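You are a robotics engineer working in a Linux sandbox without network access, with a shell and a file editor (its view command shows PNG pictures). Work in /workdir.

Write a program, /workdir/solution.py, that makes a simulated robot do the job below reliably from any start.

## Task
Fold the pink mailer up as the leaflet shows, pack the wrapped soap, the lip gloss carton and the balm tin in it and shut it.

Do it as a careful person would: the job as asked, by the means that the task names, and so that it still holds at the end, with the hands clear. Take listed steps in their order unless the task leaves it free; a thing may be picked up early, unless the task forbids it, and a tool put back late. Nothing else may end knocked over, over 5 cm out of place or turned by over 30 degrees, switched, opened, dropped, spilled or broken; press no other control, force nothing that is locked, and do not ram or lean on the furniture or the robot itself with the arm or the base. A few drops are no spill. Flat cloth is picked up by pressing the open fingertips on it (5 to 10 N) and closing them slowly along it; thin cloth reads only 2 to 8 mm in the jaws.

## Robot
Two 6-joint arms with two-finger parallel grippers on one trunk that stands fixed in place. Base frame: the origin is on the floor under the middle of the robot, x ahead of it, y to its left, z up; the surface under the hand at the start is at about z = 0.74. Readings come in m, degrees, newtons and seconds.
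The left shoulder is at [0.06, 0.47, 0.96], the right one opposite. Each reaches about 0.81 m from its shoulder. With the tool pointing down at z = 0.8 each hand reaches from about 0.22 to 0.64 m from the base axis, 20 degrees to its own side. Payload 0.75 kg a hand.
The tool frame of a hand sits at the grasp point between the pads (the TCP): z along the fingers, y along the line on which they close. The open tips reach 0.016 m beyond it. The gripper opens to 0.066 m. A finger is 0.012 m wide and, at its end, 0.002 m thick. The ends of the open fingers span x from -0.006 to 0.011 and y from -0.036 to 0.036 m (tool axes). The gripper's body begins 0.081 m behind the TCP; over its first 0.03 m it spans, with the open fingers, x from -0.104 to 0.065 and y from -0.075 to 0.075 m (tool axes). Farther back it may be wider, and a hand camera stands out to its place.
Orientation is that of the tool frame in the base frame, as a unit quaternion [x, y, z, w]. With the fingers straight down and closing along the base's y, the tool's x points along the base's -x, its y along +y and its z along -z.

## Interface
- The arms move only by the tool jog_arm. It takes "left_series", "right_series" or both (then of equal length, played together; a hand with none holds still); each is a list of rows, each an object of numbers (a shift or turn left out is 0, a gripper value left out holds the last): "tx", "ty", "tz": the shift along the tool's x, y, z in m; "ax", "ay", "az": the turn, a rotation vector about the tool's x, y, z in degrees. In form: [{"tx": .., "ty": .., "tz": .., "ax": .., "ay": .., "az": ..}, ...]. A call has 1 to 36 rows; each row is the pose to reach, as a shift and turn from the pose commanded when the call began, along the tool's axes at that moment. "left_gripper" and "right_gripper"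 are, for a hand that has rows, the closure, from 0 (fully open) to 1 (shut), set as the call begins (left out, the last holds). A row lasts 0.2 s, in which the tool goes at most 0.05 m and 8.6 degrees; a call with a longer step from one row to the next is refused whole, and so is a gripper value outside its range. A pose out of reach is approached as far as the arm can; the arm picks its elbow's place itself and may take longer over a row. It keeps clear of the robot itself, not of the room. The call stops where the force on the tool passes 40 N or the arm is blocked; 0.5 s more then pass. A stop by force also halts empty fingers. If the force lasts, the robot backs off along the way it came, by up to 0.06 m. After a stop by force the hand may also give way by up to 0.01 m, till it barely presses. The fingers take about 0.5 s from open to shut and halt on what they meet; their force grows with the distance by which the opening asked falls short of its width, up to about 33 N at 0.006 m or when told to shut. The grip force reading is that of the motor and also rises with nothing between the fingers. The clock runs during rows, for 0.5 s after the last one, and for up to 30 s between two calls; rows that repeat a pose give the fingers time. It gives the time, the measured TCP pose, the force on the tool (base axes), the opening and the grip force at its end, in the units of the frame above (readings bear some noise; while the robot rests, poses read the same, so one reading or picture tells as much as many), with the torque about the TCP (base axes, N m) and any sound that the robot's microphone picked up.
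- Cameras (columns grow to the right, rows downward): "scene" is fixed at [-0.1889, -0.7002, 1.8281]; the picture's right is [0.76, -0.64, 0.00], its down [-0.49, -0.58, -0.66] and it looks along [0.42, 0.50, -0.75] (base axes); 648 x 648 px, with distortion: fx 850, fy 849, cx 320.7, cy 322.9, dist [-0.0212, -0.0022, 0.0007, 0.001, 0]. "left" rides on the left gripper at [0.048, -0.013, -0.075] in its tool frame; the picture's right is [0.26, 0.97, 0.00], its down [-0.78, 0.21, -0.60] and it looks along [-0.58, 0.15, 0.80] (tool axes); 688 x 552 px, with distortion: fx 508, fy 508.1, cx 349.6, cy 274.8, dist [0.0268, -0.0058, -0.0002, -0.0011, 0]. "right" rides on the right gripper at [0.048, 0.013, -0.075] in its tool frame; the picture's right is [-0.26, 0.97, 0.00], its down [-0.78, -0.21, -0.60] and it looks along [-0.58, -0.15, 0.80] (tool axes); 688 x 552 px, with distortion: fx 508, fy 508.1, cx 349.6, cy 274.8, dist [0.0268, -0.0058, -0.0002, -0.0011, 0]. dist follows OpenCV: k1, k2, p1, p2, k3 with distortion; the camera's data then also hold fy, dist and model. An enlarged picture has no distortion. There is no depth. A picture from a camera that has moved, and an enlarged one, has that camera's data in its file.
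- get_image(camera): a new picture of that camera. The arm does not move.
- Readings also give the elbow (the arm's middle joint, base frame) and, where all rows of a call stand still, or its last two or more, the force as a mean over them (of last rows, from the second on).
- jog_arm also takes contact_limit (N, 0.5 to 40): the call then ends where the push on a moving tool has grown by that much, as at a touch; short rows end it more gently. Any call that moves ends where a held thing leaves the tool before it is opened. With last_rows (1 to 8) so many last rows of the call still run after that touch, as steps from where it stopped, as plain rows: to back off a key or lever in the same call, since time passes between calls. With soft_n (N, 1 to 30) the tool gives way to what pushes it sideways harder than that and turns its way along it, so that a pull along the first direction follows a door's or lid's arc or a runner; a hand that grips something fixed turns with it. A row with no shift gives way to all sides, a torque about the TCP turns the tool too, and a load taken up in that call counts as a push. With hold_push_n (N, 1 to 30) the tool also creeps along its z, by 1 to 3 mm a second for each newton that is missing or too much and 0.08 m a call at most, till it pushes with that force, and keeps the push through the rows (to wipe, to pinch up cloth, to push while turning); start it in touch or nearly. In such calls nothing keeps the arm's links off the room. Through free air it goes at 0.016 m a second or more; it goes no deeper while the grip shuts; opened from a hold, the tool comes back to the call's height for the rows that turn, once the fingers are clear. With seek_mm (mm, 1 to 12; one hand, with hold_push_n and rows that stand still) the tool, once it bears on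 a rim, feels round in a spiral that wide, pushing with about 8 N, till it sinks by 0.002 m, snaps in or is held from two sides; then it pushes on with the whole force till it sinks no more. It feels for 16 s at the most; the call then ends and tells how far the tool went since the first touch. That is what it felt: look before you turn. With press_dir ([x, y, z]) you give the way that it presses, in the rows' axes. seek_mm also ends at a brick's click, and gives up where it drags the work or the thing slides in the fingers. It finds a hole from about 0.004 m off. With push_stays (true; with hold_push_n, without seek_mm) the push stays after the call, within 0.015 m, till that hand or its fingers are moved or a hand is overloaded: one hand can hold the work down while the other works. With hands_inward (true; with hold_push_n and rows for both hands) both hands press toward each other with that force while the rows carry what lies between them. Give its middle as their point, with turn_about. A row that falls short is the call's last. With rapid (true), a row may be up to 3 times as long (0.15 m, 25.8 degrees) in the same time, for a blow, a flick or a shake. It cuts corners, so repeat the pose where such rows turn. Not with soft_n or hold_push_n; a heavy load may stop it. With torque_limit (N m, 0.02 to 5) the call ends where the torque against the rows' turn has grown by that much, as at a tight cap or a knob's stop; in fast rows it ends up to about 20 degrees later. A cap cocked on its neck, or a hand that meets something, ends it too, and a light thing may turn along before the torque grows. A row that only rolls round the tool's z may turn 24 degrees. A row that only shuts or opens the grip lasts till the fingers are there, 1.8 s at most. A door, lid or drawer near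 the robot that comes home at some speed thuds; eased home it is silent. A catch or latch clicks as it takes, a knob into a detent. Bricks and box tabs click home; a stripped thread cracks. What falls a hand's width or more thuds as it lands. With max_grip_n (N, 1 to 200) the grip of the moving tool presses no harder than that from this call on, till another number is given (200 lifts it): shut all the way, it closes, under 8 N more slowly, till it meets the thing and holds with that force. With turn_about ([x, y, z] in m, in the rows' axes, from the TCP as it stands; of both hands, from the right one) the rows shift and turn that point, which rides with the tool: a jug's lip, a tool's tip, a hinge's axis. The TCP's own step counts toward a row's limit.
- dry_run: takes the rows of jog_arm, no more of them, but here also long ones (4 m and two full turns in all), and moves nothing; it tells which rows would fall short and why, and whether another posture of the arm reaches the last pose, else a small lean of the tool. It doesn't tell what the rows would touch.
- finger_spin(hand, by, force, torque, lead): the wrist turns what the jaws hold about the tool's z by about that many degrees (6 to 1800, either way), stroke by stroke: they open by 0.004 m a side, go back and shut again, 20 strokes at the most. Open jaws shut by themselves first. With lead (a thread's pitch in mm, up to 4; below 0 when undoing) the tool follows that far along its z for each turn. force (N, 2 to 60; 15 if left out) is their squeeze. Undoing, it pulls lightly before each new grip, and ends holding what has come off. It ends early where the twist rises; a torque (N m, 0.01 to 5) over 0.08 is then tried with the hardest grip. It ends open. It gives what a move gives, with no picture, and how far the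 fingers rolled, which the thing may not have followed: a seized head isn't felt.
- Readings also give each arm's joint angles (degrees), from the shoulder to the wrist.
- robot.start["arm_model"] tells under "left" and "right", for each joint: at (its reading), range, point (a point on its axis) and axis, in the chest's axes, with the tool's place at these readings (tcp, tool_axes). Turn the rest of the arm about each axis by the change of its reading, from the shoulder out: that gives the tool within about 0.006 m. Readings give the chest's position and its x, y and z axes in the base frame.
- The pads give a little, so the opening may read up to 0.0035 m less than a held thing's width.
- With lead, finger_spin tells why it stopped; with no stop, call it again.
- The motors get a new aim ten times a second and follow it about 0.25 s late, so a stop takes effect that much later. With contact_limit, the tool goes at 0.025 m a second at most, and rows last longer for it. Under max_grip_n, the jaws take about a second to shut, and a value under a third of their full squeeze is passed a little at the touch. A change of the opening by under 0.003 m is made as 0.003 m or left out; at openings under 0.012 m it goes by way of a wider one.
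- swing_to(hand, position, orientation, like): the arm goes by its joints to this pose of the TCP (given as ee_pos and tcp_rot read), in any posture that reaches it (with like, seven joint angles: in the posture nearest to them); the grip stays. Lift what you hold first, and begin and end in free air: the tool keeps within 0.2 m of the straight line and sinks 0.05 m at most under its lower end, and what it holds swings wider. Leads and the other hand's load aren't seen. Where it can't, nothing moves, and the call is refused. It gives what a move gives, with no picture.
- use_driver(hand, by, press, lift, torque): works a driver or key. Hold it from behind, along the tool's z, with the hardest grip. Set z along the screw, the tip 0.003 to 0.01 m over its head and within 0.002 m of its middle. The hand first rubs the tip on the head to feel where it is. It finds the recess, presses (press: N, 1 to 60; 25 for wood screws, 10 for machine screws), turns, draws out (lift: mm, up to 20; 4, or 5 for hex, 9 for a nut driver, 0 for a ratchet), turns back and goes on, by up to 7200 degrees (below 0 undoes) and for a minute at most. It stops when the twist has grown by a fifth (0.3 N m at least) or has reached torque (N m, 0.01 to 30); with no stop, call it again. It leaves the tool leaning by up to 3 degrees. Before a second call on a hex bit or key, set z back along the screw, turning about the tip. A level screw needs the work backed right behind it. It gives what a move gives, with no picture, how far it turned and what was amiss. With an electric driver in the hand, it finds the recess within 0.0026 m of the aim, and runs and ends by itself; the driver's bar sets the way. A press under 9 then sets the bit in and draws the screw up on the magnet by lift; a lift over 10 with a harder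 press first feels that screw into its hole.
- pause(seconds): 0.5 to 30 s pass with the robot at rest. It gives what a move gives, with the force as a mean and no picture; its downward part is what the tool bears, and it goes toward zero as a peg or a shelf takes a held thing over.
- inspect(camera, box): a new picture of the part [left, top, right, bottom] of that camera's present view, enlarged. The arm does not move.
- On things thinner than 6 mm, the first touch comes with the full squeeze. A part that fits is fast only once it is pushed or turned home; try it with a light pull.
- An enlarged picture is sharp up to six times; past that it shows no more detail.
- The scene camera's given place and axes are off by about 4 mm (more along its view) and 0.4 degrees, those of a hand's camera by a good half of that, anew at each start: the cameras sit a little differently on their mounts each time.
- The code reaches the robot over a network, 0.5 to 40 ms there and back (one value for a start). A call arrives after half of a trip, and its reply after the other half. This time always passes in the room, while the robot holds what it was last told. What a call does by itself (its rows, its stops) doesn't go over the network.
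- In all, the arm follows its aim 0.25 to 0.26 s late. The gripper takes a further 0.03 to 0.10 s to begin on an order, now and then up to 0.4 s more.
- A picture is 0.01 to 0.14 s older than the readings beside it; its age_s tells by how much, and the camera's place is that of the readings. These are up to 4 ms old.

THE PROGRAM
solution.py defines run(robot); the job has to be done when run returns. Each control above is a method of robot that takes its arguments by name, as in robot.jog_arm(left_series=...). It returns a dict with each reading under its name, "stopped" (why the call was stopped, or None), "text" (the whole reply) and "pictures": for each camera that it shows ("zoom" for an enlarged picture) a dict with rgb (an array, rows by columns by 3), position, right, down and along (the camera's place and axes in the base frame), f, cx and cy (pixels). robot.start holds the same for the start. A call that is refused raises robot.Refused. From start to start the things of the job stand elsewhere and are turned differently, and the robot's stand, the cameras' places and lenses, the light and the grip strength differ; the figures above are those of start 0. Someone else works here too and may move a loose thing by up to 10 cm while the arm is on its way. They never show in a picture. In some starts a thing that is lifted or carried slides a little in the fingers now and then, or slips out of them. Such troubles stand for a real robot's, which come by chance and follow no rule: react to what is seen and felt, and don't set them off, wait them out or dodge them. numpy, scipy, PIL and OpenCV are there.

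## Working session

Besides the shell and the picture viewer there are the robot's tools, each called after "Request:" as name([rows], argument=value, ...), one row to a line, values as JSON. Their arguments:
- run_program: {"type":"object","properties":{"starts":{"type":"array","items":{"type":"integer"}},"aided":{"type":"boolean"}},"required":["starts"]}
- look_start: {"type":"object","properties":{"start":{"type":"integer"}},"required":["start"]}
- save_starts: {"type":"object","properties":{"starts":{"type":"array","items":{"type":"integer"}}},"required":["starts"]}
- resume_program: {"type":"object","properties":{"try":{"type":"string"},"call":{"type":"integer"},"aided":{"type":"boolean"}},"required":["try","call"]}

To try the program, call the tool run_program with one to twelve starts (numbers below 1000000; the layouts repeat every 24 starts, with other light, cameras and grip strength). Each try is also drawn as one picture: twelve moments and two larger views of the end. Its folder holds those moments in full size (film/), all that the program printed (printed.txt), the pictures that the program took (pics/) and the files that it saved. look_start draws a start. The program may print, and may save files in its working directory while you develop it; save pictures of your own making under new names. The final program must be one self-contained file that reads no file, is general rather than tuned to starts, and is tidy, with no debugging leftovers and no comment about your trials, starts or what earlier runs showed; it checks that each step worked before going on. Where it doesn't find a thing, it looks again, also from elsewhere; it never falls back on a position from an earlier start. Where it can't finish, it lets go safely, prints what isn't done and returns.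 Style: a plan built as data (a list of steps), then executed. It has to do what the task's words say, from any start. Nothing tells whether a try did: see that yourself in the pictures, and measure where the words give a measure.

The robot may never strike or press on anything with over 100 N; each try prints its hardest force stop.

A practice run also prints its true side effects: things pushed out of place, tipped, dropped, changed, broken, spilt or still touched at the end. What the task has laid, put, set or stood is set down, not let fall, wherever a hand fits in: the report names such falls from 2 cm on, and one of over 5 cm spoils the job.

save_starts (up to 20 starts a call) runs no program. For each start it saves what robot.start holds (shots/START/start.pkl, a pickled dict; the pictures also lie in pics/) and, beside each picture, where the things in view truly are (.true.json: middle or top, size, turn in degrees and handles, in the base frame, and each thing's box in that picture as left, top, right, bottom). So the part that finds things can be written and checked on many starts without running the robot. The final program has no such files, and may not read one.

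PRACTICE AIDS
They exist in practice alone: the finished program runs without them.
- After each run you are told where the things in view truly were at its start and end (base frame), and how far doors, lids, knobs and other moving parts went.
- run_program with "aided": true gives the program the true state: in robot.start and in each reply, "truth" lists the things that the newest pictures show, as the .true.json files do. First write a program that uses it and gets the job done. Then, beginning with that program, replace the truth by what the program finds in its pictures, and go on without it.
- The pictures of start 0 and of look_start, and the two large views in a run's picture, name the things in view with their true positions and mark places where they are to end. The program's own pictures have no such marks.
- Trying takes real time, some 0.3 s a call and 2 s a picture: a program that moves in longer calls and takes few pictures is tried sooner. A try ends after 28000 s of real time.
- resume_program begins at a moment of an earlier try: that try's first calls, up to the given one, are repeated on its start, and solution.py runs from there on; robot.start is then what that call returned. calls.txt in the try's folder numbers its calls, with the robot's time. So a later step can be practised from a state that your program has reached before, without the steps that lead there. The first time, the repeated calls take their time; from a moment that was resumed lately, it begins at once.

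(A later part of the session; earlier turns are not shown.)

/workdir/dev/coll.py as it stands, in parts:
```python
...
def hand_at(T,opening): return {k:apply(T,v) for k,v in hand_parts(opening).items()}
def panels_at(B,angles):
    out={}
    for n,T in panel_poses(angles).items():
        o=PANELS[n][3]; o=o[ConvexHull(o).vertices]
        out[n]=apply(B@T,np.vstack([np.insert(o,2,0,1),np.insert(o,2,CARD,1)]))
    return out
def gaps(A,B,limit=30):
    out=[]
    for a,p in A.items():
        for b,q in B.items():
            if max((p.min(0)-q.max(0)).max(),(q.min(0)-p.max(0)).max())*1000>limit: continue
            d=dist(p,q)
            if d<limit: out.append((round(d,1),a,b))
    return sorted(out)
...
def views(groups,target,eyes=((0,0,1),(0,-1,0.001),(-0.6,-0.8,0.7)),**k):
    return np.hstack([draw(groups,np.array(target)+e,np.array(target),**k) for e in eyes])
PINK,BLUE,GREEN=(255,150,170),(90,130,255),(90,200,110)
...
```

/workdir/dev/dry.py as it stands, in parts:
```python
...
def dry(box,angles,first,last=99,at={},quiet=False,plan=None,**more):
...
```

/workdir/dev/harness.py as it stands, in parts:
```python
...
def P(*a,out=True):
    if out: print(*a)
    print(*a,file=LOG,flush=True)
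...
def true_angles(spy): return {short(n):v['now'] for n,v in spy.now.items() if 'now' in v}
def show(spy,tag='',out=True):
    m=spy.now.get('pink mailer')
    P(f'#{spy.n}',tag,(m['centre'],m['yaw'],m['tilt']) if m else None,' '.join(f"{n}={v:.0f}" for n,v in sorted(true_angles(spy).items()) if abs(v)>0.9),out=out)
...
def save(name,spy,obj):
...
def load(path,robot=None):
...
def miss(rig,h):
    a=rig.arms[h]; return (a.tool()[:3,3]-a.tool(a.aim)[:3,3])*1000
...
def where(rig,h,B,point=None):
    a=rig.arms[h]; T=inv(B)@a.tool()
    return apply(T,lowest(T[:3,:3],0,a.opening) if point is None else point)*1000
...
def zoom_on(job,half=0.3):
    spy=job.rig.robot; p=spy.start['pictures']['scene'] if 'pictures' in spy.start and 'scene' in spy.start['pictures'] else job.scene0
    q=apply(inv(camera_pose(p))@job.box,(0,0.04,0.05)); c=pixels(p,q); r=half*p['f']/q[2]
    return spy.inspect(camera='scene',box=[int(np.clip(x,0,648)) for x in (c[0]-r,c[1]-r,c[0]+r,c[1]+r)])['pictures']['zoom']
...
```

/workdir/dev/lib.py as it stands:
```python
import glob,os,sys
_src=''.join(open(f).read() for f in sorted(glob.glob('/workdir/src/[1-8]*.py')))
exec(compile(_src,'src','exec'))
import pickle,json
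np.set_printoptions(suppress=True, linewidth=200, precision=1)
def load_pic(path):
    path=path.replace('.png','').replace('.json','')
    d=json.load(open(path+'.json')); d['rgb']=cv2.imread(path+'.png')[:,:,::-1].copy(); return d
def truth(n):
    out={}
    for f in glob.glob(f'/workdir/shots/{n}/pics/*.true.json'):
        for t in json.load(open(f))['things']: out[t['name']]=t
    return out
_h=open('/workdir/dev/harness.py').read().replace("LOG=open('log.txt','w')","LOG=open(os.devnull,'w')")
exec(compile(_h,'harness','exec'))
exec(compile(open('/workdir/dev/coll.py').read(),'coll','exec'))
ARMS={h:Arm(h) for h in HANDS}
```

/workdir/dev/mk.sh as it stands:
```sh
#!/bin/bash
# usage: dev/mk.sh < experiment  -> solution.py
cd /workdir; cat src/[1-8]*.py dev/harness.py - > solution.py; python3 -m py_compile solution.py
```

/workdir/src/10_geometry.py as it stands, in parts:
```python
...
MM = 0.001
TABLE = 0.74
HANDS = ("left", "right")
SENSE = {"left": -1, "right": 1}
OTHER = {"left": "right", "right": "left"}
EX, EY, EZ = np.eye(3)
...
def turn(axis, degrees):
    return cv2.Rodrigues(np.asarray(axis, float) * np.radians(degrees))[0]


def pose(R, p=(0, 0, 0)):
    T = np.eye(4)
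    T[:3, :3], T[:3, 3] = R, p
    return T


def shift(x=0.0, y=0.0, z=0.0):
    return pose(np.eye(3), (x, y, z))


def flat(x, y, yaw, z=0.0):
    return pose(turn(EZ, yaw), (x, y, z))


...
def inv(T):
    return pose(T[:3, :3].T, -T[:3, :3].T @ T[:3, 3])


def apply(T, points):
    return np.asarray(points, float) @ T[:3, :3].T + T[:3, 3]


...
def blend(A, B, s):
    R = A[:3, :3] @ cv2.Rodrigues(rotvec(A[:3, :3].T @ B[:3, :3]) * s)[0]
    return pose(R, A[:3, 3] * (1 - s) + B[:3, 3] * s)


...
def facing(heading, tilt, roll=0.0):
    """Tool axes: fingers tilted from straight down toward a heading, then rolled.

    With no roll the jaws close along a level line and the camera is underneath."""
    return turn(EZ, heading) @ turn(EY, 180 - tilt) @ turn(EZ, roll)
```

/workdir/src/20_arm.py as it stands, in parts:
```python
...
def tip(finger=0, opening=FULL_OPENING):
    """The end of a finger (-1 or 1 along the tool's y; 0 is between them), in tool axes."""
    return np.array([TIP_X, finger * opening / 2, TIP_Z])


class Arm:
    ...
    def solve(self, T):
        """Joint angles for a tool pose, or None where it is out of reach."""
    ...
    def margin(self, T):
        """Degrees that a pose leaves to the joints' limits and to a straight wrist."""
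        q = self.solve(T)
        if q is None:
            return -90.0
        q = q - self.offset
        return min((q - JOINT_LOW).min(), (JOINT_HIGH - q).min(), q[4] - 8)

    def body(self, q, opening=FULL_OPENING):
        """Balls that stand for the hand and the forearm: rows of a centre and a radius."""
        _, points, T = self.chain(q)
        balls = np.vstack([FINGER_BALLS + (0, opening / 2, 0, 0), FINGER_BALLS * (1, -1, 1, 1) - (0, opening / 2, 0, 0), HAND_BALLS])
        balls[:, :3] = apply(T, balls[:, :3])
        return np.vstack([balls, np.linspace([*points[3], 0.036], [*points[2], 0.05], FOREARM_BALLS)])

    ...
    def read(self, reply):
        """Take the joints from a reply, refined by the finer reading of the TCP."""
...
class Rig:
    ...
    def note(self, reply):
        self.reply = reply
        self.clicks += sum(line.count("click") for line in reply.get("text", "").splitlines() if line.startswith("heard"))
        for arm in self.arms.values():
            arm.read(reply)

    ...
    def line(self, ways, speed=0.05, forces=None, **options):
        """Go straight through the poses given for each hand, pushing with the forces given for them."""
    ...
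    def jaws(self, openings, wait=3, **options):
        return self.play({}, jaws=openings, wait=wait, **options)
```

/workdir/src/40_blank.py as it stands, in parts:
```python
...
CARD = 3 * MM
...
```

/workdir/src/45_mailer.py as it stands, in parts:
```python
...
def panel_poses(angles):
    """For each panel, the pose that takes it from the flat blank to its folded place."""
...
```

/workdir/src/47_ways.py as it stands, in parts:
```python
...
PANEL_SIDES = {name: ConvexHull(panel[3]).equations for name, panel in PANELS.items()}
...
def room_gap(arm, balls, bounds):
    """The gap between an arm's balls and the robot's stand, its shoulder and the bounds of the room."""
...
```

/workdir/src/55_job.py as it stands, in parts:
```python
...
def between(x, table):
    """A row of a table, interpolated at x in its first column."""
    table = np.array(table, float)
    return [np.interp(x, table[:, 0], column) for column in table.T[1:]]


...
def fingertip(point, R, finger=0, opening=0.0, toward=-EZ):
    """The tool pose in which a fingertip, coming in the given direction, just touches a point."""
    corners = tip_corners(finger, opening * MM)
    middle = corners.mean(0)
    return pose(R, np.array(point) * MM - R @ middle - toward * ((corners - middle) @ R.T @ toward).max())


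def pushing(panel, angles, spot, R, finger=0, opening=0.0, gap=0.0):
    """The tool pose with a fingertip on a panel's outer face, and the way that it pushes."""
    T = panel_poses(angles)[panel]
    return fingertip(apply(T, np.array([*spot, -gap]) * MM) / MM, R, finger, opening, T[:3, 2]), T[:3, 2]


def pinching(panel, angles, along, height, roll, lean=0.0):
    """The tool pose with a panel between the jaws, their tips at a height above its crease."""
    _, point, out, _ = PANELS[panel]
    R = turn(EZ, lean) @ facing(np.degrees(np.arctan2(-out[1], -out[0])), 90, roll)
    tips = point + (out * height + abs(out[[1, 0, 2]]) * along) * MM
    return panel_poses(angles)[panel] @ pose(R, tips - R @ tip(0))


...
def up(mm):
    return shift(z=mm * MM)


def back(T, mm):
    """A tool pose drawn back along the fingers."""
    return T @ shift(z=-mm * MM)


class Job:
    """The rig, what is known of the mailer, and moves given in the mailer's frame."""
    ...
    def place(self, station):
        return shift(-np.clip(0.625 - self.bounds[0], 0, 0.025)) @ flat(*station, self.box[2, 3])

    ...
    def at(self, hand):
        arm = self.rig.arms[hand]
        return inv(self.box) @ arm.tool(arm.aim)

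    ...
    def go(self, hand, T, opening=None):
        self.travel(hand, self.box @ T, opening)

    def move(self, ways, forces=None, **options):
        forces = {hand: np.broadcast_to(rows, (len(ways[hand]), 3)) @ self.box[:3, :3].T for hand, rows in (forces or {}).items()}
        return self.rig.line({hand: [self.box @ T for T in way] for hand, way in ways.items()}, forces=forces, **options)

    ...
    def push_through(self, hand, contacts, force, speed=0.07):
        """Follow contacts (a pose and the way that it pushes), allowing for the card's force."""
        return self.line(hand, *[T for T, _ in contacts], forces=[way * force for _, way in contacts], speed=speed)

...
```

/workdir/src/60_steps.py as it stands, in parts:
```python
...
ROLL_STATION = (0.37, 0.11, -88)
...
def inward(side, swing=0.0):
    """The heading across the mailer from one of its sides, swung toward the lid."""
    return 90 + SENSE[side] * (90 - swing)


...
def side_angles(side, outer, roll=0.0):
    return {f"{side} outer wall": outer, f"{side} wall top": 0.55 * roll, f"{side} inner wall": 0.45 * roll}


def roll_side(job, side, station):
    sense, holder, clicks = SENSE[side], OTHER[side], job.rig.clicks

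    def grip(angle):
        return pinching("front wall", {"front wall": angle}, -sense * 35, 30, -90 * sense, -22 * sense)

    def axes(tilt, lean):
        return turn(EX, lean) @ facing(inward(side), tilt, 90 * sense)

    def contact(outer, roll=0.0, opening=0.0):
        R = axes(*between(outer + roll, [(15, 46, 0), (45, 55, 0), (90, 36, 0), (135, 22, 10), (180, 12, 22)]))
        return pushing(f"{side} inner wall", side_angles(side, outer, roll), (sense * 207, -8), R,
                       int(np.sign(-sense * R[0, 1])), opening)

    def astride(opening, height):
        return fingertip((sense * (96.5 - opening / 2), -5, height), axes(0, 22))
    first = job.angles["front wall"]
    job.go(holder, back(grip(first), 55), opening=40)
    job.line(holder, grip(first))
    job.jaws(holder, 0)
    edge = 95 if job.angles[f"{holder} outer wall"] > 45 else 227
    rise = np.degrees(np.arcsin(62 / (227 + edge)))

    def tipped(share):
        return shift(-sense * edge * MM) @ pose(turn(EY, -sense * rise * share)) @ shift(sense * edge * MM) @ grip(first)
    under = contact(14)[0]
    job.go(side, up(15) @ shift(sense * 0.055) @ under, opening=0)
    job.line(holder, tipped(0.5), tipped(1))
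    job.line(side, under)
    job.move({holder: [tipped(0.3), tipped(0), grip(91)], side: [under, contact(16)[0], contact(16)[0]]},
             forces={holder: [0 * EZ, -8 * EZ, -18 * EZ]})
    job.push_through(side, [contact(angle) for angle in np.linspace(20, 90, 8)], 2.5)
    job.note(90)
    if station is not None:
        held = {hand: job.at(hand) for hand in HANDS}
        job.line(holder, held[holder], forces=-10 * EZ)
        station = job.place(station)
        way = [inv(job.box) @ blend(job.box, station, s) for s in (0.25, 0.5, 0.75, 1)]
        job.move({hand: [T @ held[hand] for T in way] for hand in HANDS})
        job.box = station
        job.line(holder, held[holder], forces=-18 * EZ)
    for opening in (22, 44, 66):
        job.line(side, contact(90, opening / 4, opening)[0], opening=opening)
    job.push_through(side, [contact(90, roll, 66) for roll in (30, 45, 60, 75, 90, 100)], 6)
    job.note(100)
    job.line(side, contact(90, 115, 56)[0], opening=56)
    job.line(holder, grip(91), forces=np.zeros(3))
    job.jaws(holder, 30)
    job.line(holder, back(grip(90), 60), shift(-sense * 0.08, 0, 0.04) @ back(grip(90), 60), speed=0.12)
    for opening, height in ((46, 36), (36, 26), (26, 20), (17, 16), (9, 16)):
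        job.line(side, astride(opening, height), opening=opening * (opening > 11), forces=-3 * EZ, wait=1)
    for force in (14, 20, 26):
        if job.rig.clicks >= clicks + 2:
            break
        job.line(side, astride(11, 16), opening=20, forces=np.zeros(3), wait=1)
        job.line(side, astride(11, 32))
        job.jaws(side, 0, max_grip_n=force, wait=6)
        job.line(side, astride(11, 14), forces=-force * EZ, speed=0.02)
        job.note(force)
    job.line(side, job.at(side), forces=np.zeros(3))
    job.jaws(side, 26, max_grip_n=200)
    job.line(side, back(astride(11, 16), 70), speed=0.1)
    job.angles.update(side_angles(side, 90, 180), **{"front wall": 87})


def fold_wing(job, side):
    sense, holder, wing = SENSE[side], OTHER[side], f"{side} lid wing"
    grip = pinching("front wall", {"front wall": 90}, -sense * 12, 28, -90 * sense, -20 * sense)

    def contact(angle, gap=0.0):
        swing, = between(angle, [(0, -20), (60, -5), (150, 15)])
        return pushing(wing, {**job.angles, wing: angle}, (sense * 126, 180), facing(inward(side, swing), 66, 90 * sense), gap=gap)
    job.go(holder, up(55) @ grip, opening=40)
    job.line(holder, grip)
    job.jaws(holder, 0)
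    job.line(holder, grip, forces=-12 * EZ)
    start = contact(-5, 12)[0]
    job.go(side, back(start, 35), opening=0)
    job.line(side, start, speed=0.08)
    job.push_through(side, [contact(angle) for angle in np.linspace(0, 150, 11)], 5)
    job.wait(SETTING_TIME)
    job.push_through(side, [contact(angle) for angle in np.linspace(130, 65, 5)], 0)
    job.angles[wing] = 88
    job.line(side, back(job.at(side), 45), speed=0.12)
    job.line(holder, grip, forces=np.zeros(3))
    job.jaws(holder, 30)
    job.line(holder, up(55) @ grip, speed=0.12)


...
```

Request:
resume_program(try="056_start0", call=220, aided=true)

```text
start 0: the program ran to its end; ended at 556 s after 14 calls; force stops 0; side effects: gift front is still touched; gift right side is still touched; gift right inner is still touched; picture: runs/060_start0/film.png
truly, at the start (base frame, m): pink mailer middle [0.354, 0.098, 0.741], turned -117.0 degrees; wrapped soap middle [0.373, -0.42, 0.755], turned -180.0 degrees; pink mailer inside top [0.357, 0.096, 0.743], turned -117.0 degrees; lip gloss carton middle [0.372, -0.335, 0.755], turned -180.0 degrees; project board middle [0.372, -0.335, 0.743], turned -180.0 degrees; pink mailer right outer wall middle [0.298, -0.014, 0.741], turned to -0.0 degrees (shut 90.0, open 0.0); pink mailer right wall top middle [0.282, -0.045, 0.741], turned to 0.0 degrees (shut 90.0, open 0.0); pink mailer right front ear middle [0.222, 0.034, 0.741], turned to -0.0 degrees (shut 90.0, open 0.0); pink mailer right inner wall middle [0.267, -0.076, 0.741], turned to 0.0 degrees (shut 90.0, open 0.0); pink mailer right back ear middle [0.381, -0.046, 0.741], turned to 0.0 degrees (shut 90.0, open 0.0); pink mailer front wall middle [0.273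, 0.138, 0.741], turned to 0.0 degrees (shut 90.0, open 0.0); pink mailer back wall middle [0.435, 0.057, 0.741], turned to -0.0 degrees (shut 90.0, open 0.0); pink mailer right lid wing middle [0.468, -0.077, 0.741], turned to 0.0 degrees (shut 90.0, open 0.0); pink mailer lid middle [0.514, 0.017, 0.741], turned to -0.0 degrees (shut 90.0, open 0.0); pink mailer left outer wall middle [0.41, 0.209, 0.741], turned to -0.0 degrees (shut 90.0, open 0.0); pink mailer left front ear middle [0.326, 0.241, 0.741], turned to -0.0 degrees (shut 90.0, open 0.0)
truly, at the end (base frame, m): pink mailer middle [0.368, 0.11, 0.741], turned -88.0 degrees; wrapped soap middle [0.373, -0.42, 0.755], turned -180.0 degrees; pink mailer inside top [0.372, 0.111, 0.743], turned -88.0 degrees; lip gloss carton middle [0.372, -0.335, 0.755], turned -180.0 degrees; balm tin middle [0.372, -0.255, 0.754], turned -180.0 degrees; pink mailer right outer wall middle [0.372, 0.016, 0.773], turned to 87.3 degrees (shut 90.0, open 0.0); pink mailer right inner wall middle [0.371, 0.038, 0.783], turned to 89.3 degrees (shut 90.0, open 0.0); pink mailer right wall top middle [0.372, 0.017, 0.806], turned to 57.8 degrees (shut 90.0, open 0.0); pink mailer right front ear middle [0.34, 0.019, 0.771], turned to 89.4 degrees (shut 90.0, open 0.0); pink mailer front wall middle [0.31, 0.108, 0.773], turned to 90.9 degrees (shut 90.0, open 0.0); pink mailer left front ear middle [0.332, 0.198, 0.771], turned to 91.1 degrees (shut 90.0, open 0.0); pink mailer left back ear middle [0.401, 0.204, 0.775], turned to 85.1 degrees (shut 90.0, open 0.0); pink mailer left outer wall middle [0.363, 0.235, 0.742], turned to 0.6 degrees (shut 90.0, open 0.0); pink mailer right lid wing middle [0.445, 0.008, 0.862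], turned to 1.2 degrees (shut 90.0, open 0.0); pink mailer back wall middle [0.431, 0.113, 0.773], turned to 83.3 degrees (shut 90.0, open 0.0); pink mailer left wall top middle [0.362, 0.27, 0.742], turned to 1.2 degrees (shut 90.0, open 0.0)
truly, parts that move: pink mailer right outer wall turns from 90 (shut) to 0 (open) degrees: -0 at the start, -0.1 to 90.3 on the way, 87.3 at the end; pink mailer right wall top turns from 90 (shut) to 0 (open) degrees: 0 at the start, 0 to 77.8 on the way, 57.8 at the end; pink mailer right front ear turns from 90 (shut) to 0 (open) degrees: -0 at the start, -0 to 89.8 on the way, 89.4 at the end; pink mailer right inner wall turns from 90 (shut) to 0 (open) degrees: 0 at the start, 0 to 111.8 on the way, 89.3 at the end; pink mailer right back ear turns from 90 (shut) to 0 (open) degrees: 0 at the start, 0 to 89.9 on the way, 89 at the end; pink mailer front wall turns from 90 (shut) to 0 (open) degrees: 0 at the start, 0 to 92 on the way, 90.9 at the end; pink mailer back wall turns from 90 (shut) to 0 (open) degrees: -0 at the start, -0 to 83.3 on the way, 83.3 at the end; pink mailer right lid wing turns from 90 (shut) to 0 (open) degrees: 0 at the start, 0 to 1.2 on the way, 1.2 at the end
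221 46 [-1. -2. -0.] 0.2 46.0 [20. -9.  5.] {'riw': 63.6, 'rwto': 69.8, 'row': 87.2, 'fw': 90.7, 'bw': 81.7} [0.37, 0.115, 0.742]
222 36 [-2. -1.  2.] 0.5 34.3 [-22.  10.  -4.] {'riw': 68.7, 'rwto': 76.3, 'row': 88.2, 'fw': 90.7, 'bw': 82.2} [0.371, 0.115, 0.741]
223 26 [-3. -1.  1.] 1.1 25.0 [-23.  10.  -5.] {'riw': 80.0, 'rwto': 77.2, 'row': 88.6, 'fw': 90.8, 'bw': 82.6} [0.371, 0.115, 0.742]
224 17 [-2. -2. -1.] 1.6 17.5 [-24.  10.  -6.] {'riw': 91.8, 'rwto': 77.8, 'row': 89.1, 'fw': 90.7, 'bw': 82.9} [0.37, 0.113, 0.742]
225 shut [-1. -3. -4.] 15.2 8.5 [-16.   6.  -3.] {'rwto': 69.5, 'riw': 110.6, 'row': 90.0, 'fw': 90.4, 'bw': 82.9} [0.369, 0.111, 0.742]
226 down [-1. -3. -4.] 15.1 8.5 [-24.  10.   0.] {'rwto': 69.4, 'riw': 110.6, 'row': 90.0, 'fw': 90.4, 'bw': 82.9} [0.369, 0.111, 0.742]
227 (8, 12) [-0. -3. -4.] 18.9 9.7 [-23.   8.   0.] {'riw': 111.4, 'rwto': 68.6, 'row': 90.0, 'fw': 90.4, 'bw': 82.9} [0.369, 0.111, 0.741]
228 (16, 12) [-0. -4. -3.] 14.2 15.0 [-20.   8.   0.] {'riw': 111.8, 'rwto': 59.4, 'row': 89.6, 'fw': 90.5, 'bw': 82.9} [0.369, 0.111, 0.741]
229 (24, 14) [-0. -4. -2.] 14.0 20.5 [-18.   8.   2.] {'row': 89.0, 'riw': 107.2, 'rwto': 55.8, 'fw': 90.5, 'bw': 82.9} [0.368, 0.111, 0.741]
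230 (32, 16) [ 0. -4. -1.] 14.5 27.0 [-13.   8.   3.] {'row': 88.3, 'riw': 101.3, 'rwto': 52.8, 'fw': 90.7, 'bw': 82.9} [0.368, 0.11, 0.741]
NOTE 231 ["right hand out of reach, approached as far as the arm can: row 3 (row 3: the arm can't take that pose from this posture; short by 0.004 m and 5.0 degrees)"]
232 (40, 16) [-0.  0. -0.] 13.7 30.0 [-1.  0.  1.] {'row': 88.0, 'riw': 95.9, 'rwto': 55.6, 'fw': 90.9, 'bw': 83.0} [0.368, 0.11, 0.741]
233 (40, 22) [ 0. -3. -0.] 13.8 34.8 [-5. -4. 16.] {'row': 87.3, 'riw': 91.7, 'rwto': 54.9, 'fw': 90.9, 'bw': 83.1} [0.368, 0.111, 0.741]
234 (40, 28) [ 1. -4. -1.] 13.9 34.8 [-3. -3. 18.] {'row': 87.3, 'riw': 89.3, 'rwto': 57.8, 'fw': 90.9, 'bw': 83.3} [0.368, 0.11, 0.741]
```

```bash
cd /workdir; cat > /tmp/hook.py <<'E'
def tools(side):
    sense,holder=SENSE[side],OTHER[side]
    def axes(tilt, lean): return turn(EX, lean) @ facing(inward(side), tilt, 90 * sense)
    def grip(angle,lean=22): return pinching("front wall", {"front wall": angle}, -sense * 35, 30, -90 * sense, -lean * sense)
    def hook(t=55,s=10,lean=0,v=-8,z=68):
        R=axes(t,lean); f=int(np.sign(-sense*R[0,1])); op=(9.5+s*np.sin(np.radians(t)))/np.cos(np.radians(t))-0.095*s
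        return pose(R,np.array([sense*87,v,z])*MM-R@(tip(f,(op+0.19*s)*MM)-(0,0,s*MM))),op
    def foot(b,c,gap=0,lean=42,op=40):
        R=grip(90,lean)[:3,:3]; f=int(np.sign(R[1,1]))
        return pushing(f"{side} inner wall",{f"{side} outer wall":90,f"{side} wall top":b,f"{side} inner wall":c},(sense*209,op-59),R,f,op,gap)
    return axes,grip,hook,foot
def stat(job,side,t):
    spy=job.rig.robot; m=spy.now.get('pink mailer',{})
    P(spy.n,t,*[(job.box[:3,:3].T@miss(job.rig,h)).round() for h in (side,OTHER[side])],job.rig.reply[side+'_grasp_force'],round(job.rig.arms[side].opening*1000,1),{k:v for k,v in true_angles(spy).items() if k in('bw','fw',side[0]+'wto',side[0]+'iw',side[0]+'ow')},m.get('centre'),m.get('yaw'))
E
cat > /tmp/t.py <<'E'
exec(open('/workdir/dev/lib.py').read()); exec(open('/tmp/hook.py').read())
for st in ((0.37,0.11,-88),(0.36,0.09,-88),(0.36,0.09,-78),(0.36,0.09,-70)):
  B=flat(*st,TABLE)
  for side in HANDS:
    axes,grip,hook,foot=tools(side); a,b=ARMS[OTHER[side]],ARMS[side]
    print(st,side,'hook',round(b.margin(B@hook()[0])),'grip',round(a.margin(B@grip(90))),'foot',[round(a.margin(B@foot(*w,lean=l)[0])) for l in(35,42,48) for w in((80,40),(70,110))])
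side='left'; axes,grip,hook,foot=tools(side)
ang={'front wall':88,'back wall':86,**{f'{s} {w} ear':88 for s in HANDS for w in('front','back')},**side_angles('right',90,180),'left outer wall':90,'left wall top':70,'left inner wall':110}
I=np.eye(4); pan=panels_at(I,ang)
for l in (35,42,48):
    H=hand_at(foot(70,110,lean=l)[0],0.04); S=hand_at(hook()[0],hook()[1]*MM)
    print(l,gaps(H,S,25)[:3],gaps(H,pan,12)[:6])
print(gaps(S,pan,15),hook()[1])
H=hand_at(foot(70,110)[0],0.04)
cv2.imwrite('/tmp/m.png',views([(pan,PINK),(H,BLUE),(S,GREEN)],(-0.05,0,0.08))[:,:,::-1])
E
python3 /tmp/t.py
```

```text
(0.37, 0.11, -88) left hook 38 grip 19 foot [9, -5, 11, 0, 12, 2]
(0.37, 0.11, -88) right hook 25 grip 16 foot [17, 15, 19, 17, 25, 23]
(0.36, 0.09, -88) left hook 38 grip 23 foot [14, 4, 16, 7, 16, 8]
(0.36, 0.09, -88) right hook 27 grip 16 foot [16, 14, 18, 16, 23, 21]
(0.36, 0.09, -78) left hook 34 grip 23 foot [13, 4, 15, 6, 15, 7]
(0.36, 0.09, -78) right hook 22 grip 11 foot [9, 8, 10, 9, 17, 15]
(0.36, 0.09, -70) left hook 29 grip 21 foot [12, 4, 13, 6, 13, 6]
(0.36, 0.09, -70) right hook 18 grip 8 foot [3, 3, 5, 3, 12, 11]
35 [(np.float64(6.0), 'f1', 'f-1'), (np.float64(14.3), 'f1', 'f1'), (np.float64(21.4), 'c1', 'f-1')] [(np.float64(0.0), 'block', 'front wall'), (np.float64(0.0), 'f-1', 'front wall'), (np.float64(0.0), 'f1', 'left inner wall'), (np.float64(0.1), 'c-1', 'front wall'), (np.float64(3.1), 'f-1', 'left front ear'), (np.float64(4.5), 'f1', 'left front ear')]
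42 [(np.float64(10.5), 'f1', 'f-1'), (np.float64(15.0), 'f1', 'f1')] [(np.float64(0.0), 'block', 'front wall'), (np.float64(0.0), 'block', 'right inner wall'), (np.float64(0.0), 'f-1', 'front wall'), (np.float64(0.0), 'f1', 'left inner wall'), (np.float64(0.1), 'block', 'right front ear'), (np.float64(0.1), 'c-1', 'front wall')]
48 [(np.float64(14.2), 'f1', 'f-1'), (np.float64(15.5), 'f1', 'f1')] [(np.float64(0.0), 'block', 'front wall'), (np.float64(0.0), 'block', 'right front ear'), (np.float64(0.0), 'block', 'right inner wall'), (np.float64(0.0), 'f-1', 'front wall'), (np.float64(0.0), 'f1', 'left inner wall'), (np.float64(0.0), 'rail', 'front wall')]
[(np.float64(0.1), 'f-1', 'left inner wall'), (np.float64(0.4), 'f-1', 'left wall top'), (np.float64(1.0), 'f1', 'left outer wall'), (np.float64(2.5), 'f1', 'left front ear'), (np.float64(6.2), 'f-1', 'left outer wall'), (np.float64(7.6), 'f1', 'left inner wall'), (np.float64(10.9), 'f1', 'left back ear'), (np.float64(13.4), 'f-1', 'left front ear')] 29.894224625821572
```

View /tmp/m.png

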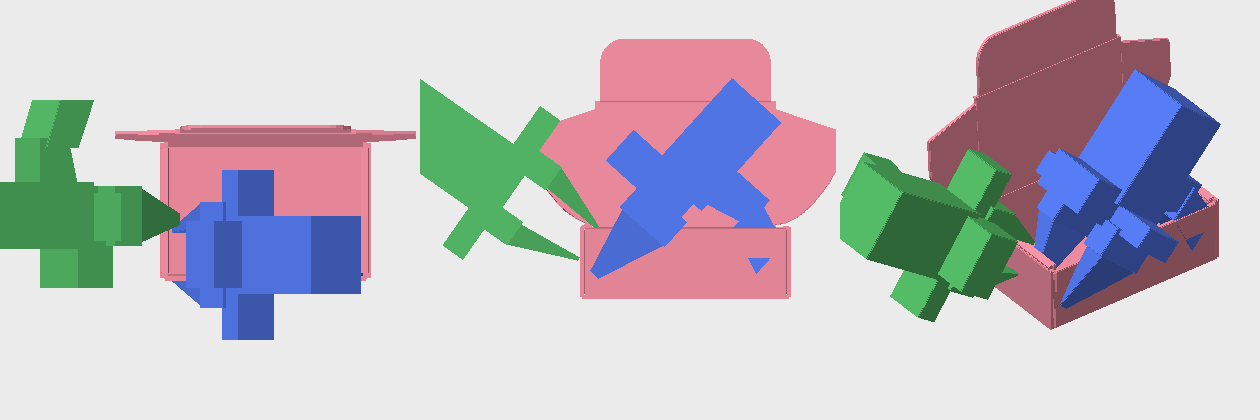

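```bash
cd /workdir; cat > /tmp/t.py <<'E'
exec(open('/workdir/dev/lib.py').read())
import sys
from scipy.optimize import differential_evolution
B=flat(0.36,0.09,-88,TABLE)
def pgap(balls,panels):
    c,r=balls[:,:3],balls[:,3]; g=[c[:,2]-TABLE]
    for name,T in panels.items():
        p,s=apply(T,c),PANEL_SIDES[name]
        be=np.maximum((p[:,:2]@s[:,:2].T+s[:,2]).max(-1),0); g.append(np.hypot(be,p[:,2]-CARD/2)-CARD/2)
    return (np.min(g,0)-r).min()
side=sys.argv[1]; holder,sense=OTHER[side],SENSE[side]
ang={'front wall':86,'back wall':86,**{f'{s} {w} ear':88 for s in HANDS for w in('front','back')},**side_angles('right',90,180)}
if side=='left': ang.update(side_angles('left',90,180))
keep=['front wall','lid','tuck flap','left lid wing','right lid wing']+[f'{holder} {w} ear' for w in('front','back')]+(['right outer wall'] if side=='left' else [])
panels={n:inv(B@T) for n,T in panel_poses(ang).items() if n in keep}
a,b=ARMS[holder],ARMS[side]
def ev(x,croll):
    vc,lean,h,tw,vp,sw,tilt,roll=x
    C=B@fingertip((sense*91,vc,h),turn(EX,lean)@facing(inward(side),3,croll*sense+tw))
    G=B@fingertip((sense*93,vp,68),facing(inward(holder,sw),tilt,roll))
    m=min(a.margin(G),b.margin(C))
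    if m<0: return -100+m,None
    A=a.body(a.solve(G),0); Cb=b.body(b.solve(C),0.011)
    g=(np.linalg.norm(A[:,None,:3]-Cb[:,:3],axis=2)-A[:,3,None]-Cb[:,3]).min()*1000
    k=np.r_[2:5,7:len(A)]
    r=(g,pgap(A[k],panels)*1000,pgap(Cb,panels)*1000,room_gap(a,A,(0.6,0.66))*1000,m)
    return min(r[0],r[1]+5,r[2]+5,r[3]+5,m+3),r
for croll in (90,-90):
  for vc,vp in (((-40,10),(0,45)),((-10,45),(-52,-10))):
    r=differential_evolution(lambda x:-ev(x,croll)[0],[vc,(-10,50),(20,40),(-25,25),vp,(-30,90),(52,85),(-180,180)],popsize=8,maxiter=70,seed=1,polish=False,tol=0)
    print(side,croll,r.x.round(),np.round(ev(r.x,croll)[1]))
E
(python3 /tmp/t.py left > /tmp/l.txt & python3 /tmp/t.py right; wait; cat /tmp/l.txt)
```

```text
right 90 [-32.  20.  35.  -1.  14.  14.  77.  93.] [12.  7.  7. 50. 17.]
right 90 [ 45.  14.  40.  20. -38.  17.  65. 131.] [11.  3.  1.  9.  7.]
right -90 [-29.  15.  40. -11.   9.  12.  77.  90.] [12.  8.  7. 48. 20.]
right -90 [  35.   23.   39.  -23.  -51.   57.   59. -104.] [13.  7.  8.  7. 21.]
left 90 [-23.  30.  36. -10.  17.  16.  73. -96.] [10.  6.  6. 51.  8.]
left 90 [ 45.  14.  40. -20. -29.  51.  64.  15.] [12. 10.  2. 16. 10.]
left -90 [-29.  19.  39.   4.  10.  13.  73. -95.] [11.  8.  7. 48.  8.]
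left -90 [  6.  10.  39.   6. -47.  35.  65.   3.] [15. 10. 10. 11. 12.]
```

```bash
cd /workdir; cat dev/dry.py; python3 - <<'E'
import re
p='/workdir/src/60_steps.py'; s=open(p).read()
a=s.index('def roll_side'); b=s.index('def fold_wing')
new='''def roll_side(job, side, station):
    sense, holder, clicks = SENSE[side], OTHER[side], job.rig.clicks

    def grip(angle):
        return pinching("front wall", {"front wall": angle}, -sense * 35, 30, -90 * sense, -28 * sense)

    def axes(tilt, lean):
        return turn(EX, lean) @ facing(inward(side), tilt, -90 * sense)

    def contact(outer, roll=0.0, opening=0.0):
        tilt, lean, v = between(outer + roll, [(15, 46, 0, -8), (45, 55, 0, -8), (90, 36, 0, -8), (135, 22, 12, 0), (180, 12, 24, 12)])
        R = axes(tilt, lean)
        return pushing(f"{side} inner wall", side_angles(side, outer, roll), (sense * 207, v), R, int(np.sign(-sense * R[0, 1])), opening)

    def astride(opening, height, lean=43):
        return fingertip((sense * (96.5 - opening / 2), lean - 7, height), axes(0, lean))
    first = job.angles["front wall"]
    job.go(holder, back(grip(first), 55), opening=40)
    job.line(holder, grip(first))
    job.jaws(holder, 0)
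    edge = 95 if job.angles[f"{holder} outer wall"] > 45 else 227
    rise = np.degrees(np.arcsin(62 / (227 + edge)))

    def tipped(share):
        return shift(-sense * edge * MM) @ pose(turn(EY, -sense * rise * share)) @ shift(sense * edge * MM) @ grip(first)
    under = contact(14)[0]
    job.go(side, up(15) @ shift(sense * 0.055) @ under, opening=0)
    job.line(holder, tipped(0.5), tipped(1))
    job.line(side, under)
    job.move({holder: [tipped(0.3), tipped(0), grip(91)], side: [under, contact(16)[0], contact(16)[0]]},
             forces={holder: [0 * EZ, -8 * EZ, -18 * EZ]})
    job.push_through(side, [contact(angle) for angle in np.linspace(20, 90, 8)], 2.5)
    job.note(90)
    if station is not None:
        held = {hand: job.at(hand) for hand in HANDS}
        job.line(holder, held[holder], forces=-10 * EZ)
        station = job.place(station)
        way = [inv(job.box) @ blend(job.box, station, s) for s in (0.25, 0.5, 0.75, 1)]
        job.move({hand: [T @ held[hand] for T in way] for hand in HANDS})
        job.box = station
        job.line(holder, held[holder], forces=-18 * EZ)
    for opening in (22, 44, 66):
        job.line(side, contact(90, opening / 4, opening)[0], opening=opening)
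    job.push_through(side, [contact(90, roll, 66) for roll in (30, 45, 60, 75, 90, 100)], 6)
    job.note(100)
    job.line(side, contact(90, 115, 56)[0], opening=56)
    for opening, height, lean in ((46, 36, 28), (36, 30, 32), (26, 28, 36), (17, 28, 40)):
        job.line(side, astride(opening, height, lean), opening=opening, forces=-3 * EZ, wait=1)
    job.line(side, astride(11, 28), opening=0, max_grip_n=8, wait=4)
    job.note('comb')
    job.cut()
    job.line(side, job.at(side), forces=np.zeros(3))
    job.jaws(side, 26, max_grip_n=200)
    job.line(side, back(astride(11, 16), 70), speed=0.1)
    job.angles.update(side_angles(side, 90, 180), **{"front wall": 87})


'''
open(p,'w').write(s[:a]+new+s[b:])
E
cat > /tmp/t.py <<'E'
exec(open('/workdir/dev/lib.py').read())
for side in HANDS:
    sense=SENSE[side]; holder=OTHER[side]
    def axes(tilt, lean): return turn(EX, lean) @ facing(inward(side), tilt, -90 * sense)
    def astride(opening, height, lean=43): return fingertip((sense * (96.5 - opening / 2), lean - 7, height), axes(0, lean))
    def contact(outer, roll=0.0, opening=0.0):
        tilt, lean, v = between(outer + roll, [(15, 46, 0, -8), (45, 55, 0, -8), (90, 36, 0, -8), (135, 22, 12, 0), (180, 12, 24, 12)])
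        R = axes(tilt, lean)
        return pushing(f"{side} inner wall", side_angles(side, outer, roll), (sense * 207, v), R, int(np.sign(-sense * R[0, 1])), opening)
    G=pinching("front wall", {"front wall": 90}, -sense * 35, 30, -90 * sense, -28 * sense)
    ang={'front wall':90,'back wall':86,**{f'{s} {w} ear':88 for s in HANDS for w in('front','back')},**side_angles('right',90,180),f'{side} outer wall':90,f'{side} wall top':70,f'{side} inner wall':110}
    pan=panels_at(np.eye(4),ang); H=hand_at(G,0.003); B=flat(0.37,0.11,-88,TABLE); a=ARMS[side]
    lidp={k:v for k,v in pan.items() if side not in k or 'wing' in k}
    print(side,'holder',gaps(H,{k:v for k,v in pan.items() if k!='front wall'},15)[:3],ARMS[holder].margin(B@G))
    B0=flat(0.40,0.22,-95,TABLE) if side=='right' else B
    print([round(a.margin(B0@contact(x)[0])) for x in(14,30,45,60,90)])
    for T,op in [(contact(90,r,66)[0],66) for r in (15,45,90,115)]+[(astride(46,36,28),46),(astride(17,28,40),17),(astride(11,14),10)]:
        S=hand_at(T,op*MM); q=a.solve(B@T); print(round(a.margin(B@T)),q.round(),round(room_gap(a,a.body(q),(0.6,0.66))*1000),gaps(S,H,30)[:1],gaps(S,lidp,15)[:3],round(min(p[:,2].min() for p in S.values())*1000))
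cv2.imwrite('/tmp/m.png',views([(pan,PINK),(H,BLUE),(S,GREEN)],(0.05,0,0.08),eyes=((0,0,1),(1,0,0.001),(0.6,-0.8,0.7)))[:,:,::-1])
E
python3 /tmp/t.py | sed 's/np.float64//g'
```

```text
exec(open('/workdir/dev/lib.py').read())
import traceback
class DryRig(Rig):
    clicks=0
    def __init__(s):
        s.robot=None; s.arms={h:Arm(h) for h in HANDS}; s.rows=0; s.quiet=False; s.stat={}
        for a in s.arms.values(): a.aim=a.joints=a.solve(parked(a.name)); a.command=a.tool()
    def play(s,tracks,jaws=None,pushes=None,wait=0,free=False,**o):
        job=s.job
        fr=[f for f in traceback.extract_stack() if f.filename=='src' and f.name not in('line','go','travel','glide','jaws','push_through','move','<listcomp>')]
        for h,v in (jaws or {}).items(): s.arms[h].opening=max(v,0.003) if v<0.003 else v
        n=max([len(r) for r in tracks.values()]+[1]); s.rows+=n+wait+3
        def st(k,v): s.stat[k]=min(s.stat.get(k,9e9),v)
        for h,rows in tracks.items():
            a=s.arms[h]; other=s.arms[OTHER[h]]; worst={}; m=(99,); hg=999
            for i,q in list(enumerate(rows))[::-1][::2]:
                T=a.tool(q); c,names=hand_cloud(round(a.opening,3)); w=apply(T,c); far=c[:,2]<TIP_Z-0.045
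                if not s.quiet:
                  for pn,d in panel_gaps(w,job.box@rocked(job.rock),job.angles).items():
                    d=np.where(far|free,d,1); k=d.argmin()
                    if d[k]<0.006: worst[names[k]+'/'+short(pn)]=min(worst.get(names[k]+'/'+short(pn),(9,)),(d[k],i))
                el=a.chain(q)[1][2]
                for nm,d in (('table',np.where(far,w[:,2]-TABLE,1)),('stand',np.maximum(w[:,0]-0.18,w[:,2]-0.83)),('leaflet',np.maximum(job.bounds[0]+(w[:,2]-TABLE)*0.25-w[:,0],w[:,2]-1.05)),('board',np.maximum(w[:,1]+0.017,w[:,2]-0.765) if fr[-1].name!='pack' else w[:,0]+9),
                             ('wall',job.bounds[1]-np.maximum(w[:,1],el[1]+0.06)),('base',np.hypot(w[:,0]-0.06,w[:,1]-a.shoulder[1])-0.09)):
                    k=d.argmin(); st(nm,d[k]*1000)
                    if d[k]<0.008: worst[names[k]+'/'+nm]=min(worst.get(names[k]+'/'+nm,(9,)),(d[k],i))
                mm=np.r_[q-JOINT_LOW,JOINT_HIGH-q,q[4]-8]; m=min(m,(mm.min(),int(mm.argmin())%6+1 if mm.argmin()<12 else 'S',i)); st('margin',mm.min()); st('j2',q[1]); st('-j3',-q[2])
                if not s.quiet: hg=min(hg,hands_gap(T,a.opening,other.tool(tracks[other.name][min(i,len(tracks[other.name])-1)] if other.name in tracks else other.aim),other.opening))
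            jump=abs(np.diff(np.vstack([a.aim]+list(rows)),axis=0)).max(); st('-jump',-jump)
            if not s.quiet and (worst or m[0]<12 or hg<25 or jump>14):
                print(f"  {'>'.join(f.name for f in fr[-2:])}:{fr[-1].lineno-BASE} {h[0]} n{len(rows)} {'free' if free else ''}",f'margin {m[0]:.0f}(j{m[1]}@{m[2]})' if m[0]<12 else '',f'hands {hg}' if hg<25 else '',f'jump {jump:.0f}' if jump>14 else '',' '.join(f'{k}={v[0]*1000:.0f}@{v[1]}' for k,v in worst.items()))
            a.aim=a.joints=rows[-1]
        return True
    def press(s,f): return True
    def settle(s,*a,**k): pass
BASE=_src[:_src.index('# ---------------------------------------------------------------- the steps')].count('\n')
Job.wait=lambda s,t:None
Job.check_grip=Job.look_closely=lambda *a,**k:0
save=lambda *a:0
def dry(box,angles,first,last=99,at={},quiet=False,plan=None,**more):
    rig=DryRig(); rig.quiet=quiet; job=Job(rig,box); rig.job=job; job.__dict__.update(more); job.angles.update({LONG[k]:v for k,v in angles.items()})
    for h,T in at.items(): rig.arms[h].aim=rig.arms[h].joints=rig.arms[h].solve(box@T)
    for k,(f,*args) in list(enumerate(plan or PLAN))[first:last]:
        if not quiet: print(k,f.__name__,*[a for a in args if isinstance(a,str)])
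        rig.stat={}
        try:
            f(job,*args); job.park(*HANDS)
        except Trouble as e: print('   TROUBLE',e,traceback.extract_tb(e.__traceback__)[1].lineno-BASE)
        if quiet: print(f'{k:2d} {f.__name__:17s}',' '.join(f'{a}={b:.0f}' for a,b in rig.stat.items()))
    if not quiet: print('seconds',rig.rows*0.2)
    return job
left holder [((4.3), 'f1', 'right wall top'), ((4.6), 'f1', 'right inner wall'), ((5.6), 'c1', 'right wall top')] 21.46126821369802
[38, 37, 37, 30, -3]
-3 [ 26.  11. 128.  51.  34. 165.] 75 [] [] 77
-6 [  35.   11.  126.   27.   23. -168.] 65 [] [] 77
8 [  46.   17.  124.  -33.   16. -105.] 42 [] [] 58
6 [ 46.  20. 125. -41.  14. -96.] 42 [] [] 38
22 [ 52.  26. 117. -50.  30. -83.] 43 [((16.3), 'rail', 'cam')] [] 36
25 [ 54.  28. 123. -84.  33. -49.] 44 [] [] 28
27 [ 55.  32. 123. -93.  35. -38.] 45 [] [((9.6), 'motor', 'front wall'), ((9.9), 'c1', 'front wall'), ((11.0), 'f1', 'floor')] 14
right holder [((8.2), 'f-1', 'left front ear'), ((9.1), 'c-1', 'left front ear'), ((9.9), 'c1', 'left front ear')] 14.934691983143576
[5, 9, 12, -16, 17]
6 [  50.   32.   91.   32.   35. -156.] 75 [] [] 77
29 [  56.   36.   83.    6.   37. -133.] 65 [] [] 77
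24 [  62.   43.   75.  -22.   41. -109.] 50 [] [] 58
23 [  62.   45.   76.  -23.   39. -107.] 50 [] [] 38
13 [  65.   54.   59.  -30.   57. -102.] 48 [((16.3), 'rail', 'cam')] [] 36
15 [ 67.  53.  69. -49.  51. -85.] 50 [] [] 28
13 [ 68.  55.  70. -55.  49. -79.] 47 [] [((9.6), 'motor', 'front wall'), ((9.9), 'c-1', 'front wall'), ((11.0), 'f-1', 'floor')] 14
```

View /tmp/m.png

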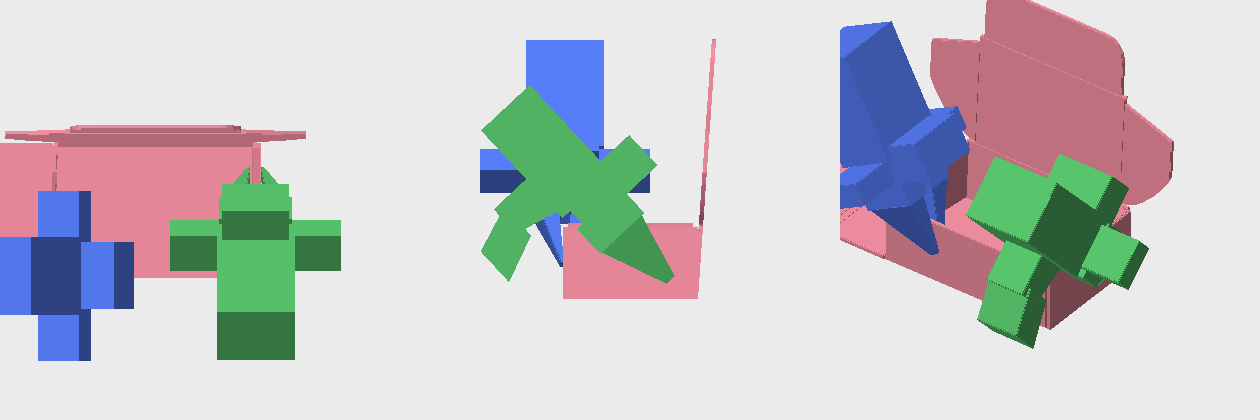

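```bash
cd /workdir; python3 - <<'E'
p='/workdir/src/60_steps.py'; s=open(p).read()
s=s.replace('''    def axes(tilt, lean):
        return turn(EX, lean) @ facing(inward(side), tilt, -90 * sense)

    def contact(outer, roll=0.0, opening=0.0):
        tilt, lean, v = between(outer + roll, [(15, 46, 0, -8), (45, 55, 0, -8), (90, 36, 0, -8), (135, 22, 12, 0), (180, 12, 24, 12)])
        R = axes(tilt, lean)
        return pushing(f"{side} inner wall", side_angles(side, outer, roll), (sense * 207, v), R, int(np.sign(-sense * R[0, 1])), opening)
''','''    def axes(tilt, lean, spin=90):
        return turn(EX, lean) @ facing(inward(side), tilt, -spin * sense)

    def contact(outer, roll=0.0, opening=0.0):
        *turns, v = between(outer + roll, [(15, 46, 0, 20, -8), (45, 55, 0, 35, -8), (90, 36, 15, 90, -8), (135, 22, 28, 90, 4), (180, 10, 34, 90, 16)])
        return pushing(f"{side} inner wall", side_angles(side, outer, roll), (sense * 207, v), axes(*turns), -1 * sense, opening)
''')
s=s.replace("((46, 36, 28), (36, 30, 32), (26, 28, 36), (17, 28, 40))","((46, 36, 36), (36, 32, 38), (26, 30, 40), (17, 28, 42))")
open(p,'w').write(s)
E
cat > /tmp/t.py <<'E'
exec(open('/workdir/dev/dry.py').read())
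for s in HANDS: print(s,(turn(EX,15)@facing(inward(s),36,-90*SENSE[s]))[:,1])
Job.cut=lambda j:j.line('right' if j.angles['right outer wall']<5 else 'left',up(-14)@j.at('right' if j.angles['right outer wall']<5 else 'left'))
dry(flat(0.40,0.22,-95,TABLE),dict(fw=75,bw=85,lfe=88,lbe=88,rfe=88,rbe=88),10,12)
E
python3 /tmp/t.py
```

```text
left [ 0.8 -0.2  0.6]
right [ 0.8  0.2 -0.6]
10 roll_side right
  roll_side:270 r n6     f1/board=3@3
  roll_side:271 l n6    jump 20 f1/fw=0@3 c-1/lfe=5@5
  roll_side:271 r n6     f1/board=5@1
  roll_side:273 r n15  margin 8(j6@6)   
  roll_side:277 l n1     f1/fw=0@0 c-1/lfe=5@0
  roll_side:280 l n12     f-1/fw=0@9 f1/fw=0@1
  roll_side:280 r n12  margin -0(j6@11)   
  roll_side:282 l n1     f1/fw=0@0 c-1/lfe=5@0
  roll_side:284 r n1  margin 4(j6@0)   
  roll_side:284 r n1  margin 9(j6@0)   
  roll_side:284 r n1  margin 9(jS@0)   
  roll_side:285 r n6    jump 23 
  roll_side:289 r n2   hands 17  
  roll_side:289 r n1   hands 22  
  roll_side:289 r n1     c1/rfe=6@0
  roll_side:289 r n1     c1/rfe=6@0
  roll_side:290 r n1     c1/rfe=2@0
  roll_side:292 r n2     rail/rfe=1@1 f1/rbe=4@1
  roll_side:293 r n1     rail/rfe=1@0 f1/rbe=4@0
11 roll_side left
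  roll_side:260 r n6     f1/rwto=5@5 f1/riw=6@5
  roll_side:268 l n27 free margin -10(j6@26)   
  roll_side:269 r n2    jump 20 f-1/fw=4@1 f1/rfe=2@1 f1/row=2@1 f1/rwto=0@1 f1/riw=1@1
  roll_side:270 l n6  margin -12(j6@5)   
  roll_side:271 r n3    jump 26 f-1/fw=0@2 f1/rwto=3@0 f1/riw=3@0
  roll_side:271 l n3  margin -12(j6@0)   
  roll_side:273 l n15  margin -18(j6@2)  jump 358 
  roll_side:284 l n1  margin 11(jS@0)   
  roll_side:284 l n1  margin 9(jS@0)   
  roll_side:285 l n6  margin -6(jS@1)  jump 258 
  roll_side:287 l n1  margin 12(jS@0)   
  roll_side:289 l n2   hands 17  
  roll_side:289 l n1   hands 22  
  roll_side:290 l n1     c-1/lfe=2@0
  roll_side:292 l n2     c-1/lfe=2@1 f-1/lbe=4@1
  roll_side:293 l n1     c-1/lfe=2@0 f-1/lbe=4@0
  roll_side:295 l n4     block/stand=6@3
  park:-3 r n20 free    f-1/rfe=6@1 f-1/row=4@1 f-1/rwto=0@1 f-1/riw=2@1
seconds 95.0
```

```bash
cd /workdir; dev/mk.sh < <(cat /tmp/hook.py; cat <<'E'
def run(robot):
    spy,job=load('053_start0/ck_10.pkl',robot)
    side='right'
    def cut(job):
        save('a',spy,job); T=job.at(side); stat(job,side,'comb')
        for dz,f in ((5,6),(10,8),(14,10),(17,12),(17,18),(17,24),(17,30)):
            job.line(side,up(-dz)@T,forces=-f*EZ,speed=0.02,wait=2); stat(job,side,(dz,f,where(job.rig,side,job.box).round()))
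            if job.rig.clicks: break
        zoom_on(job,0.15); spy.get_image(camera='left')
    Job.cut=cut
    roll_side(job,side,ROLL_STATION); show(spy,'end')
E
)
```

```text
(no output)
```

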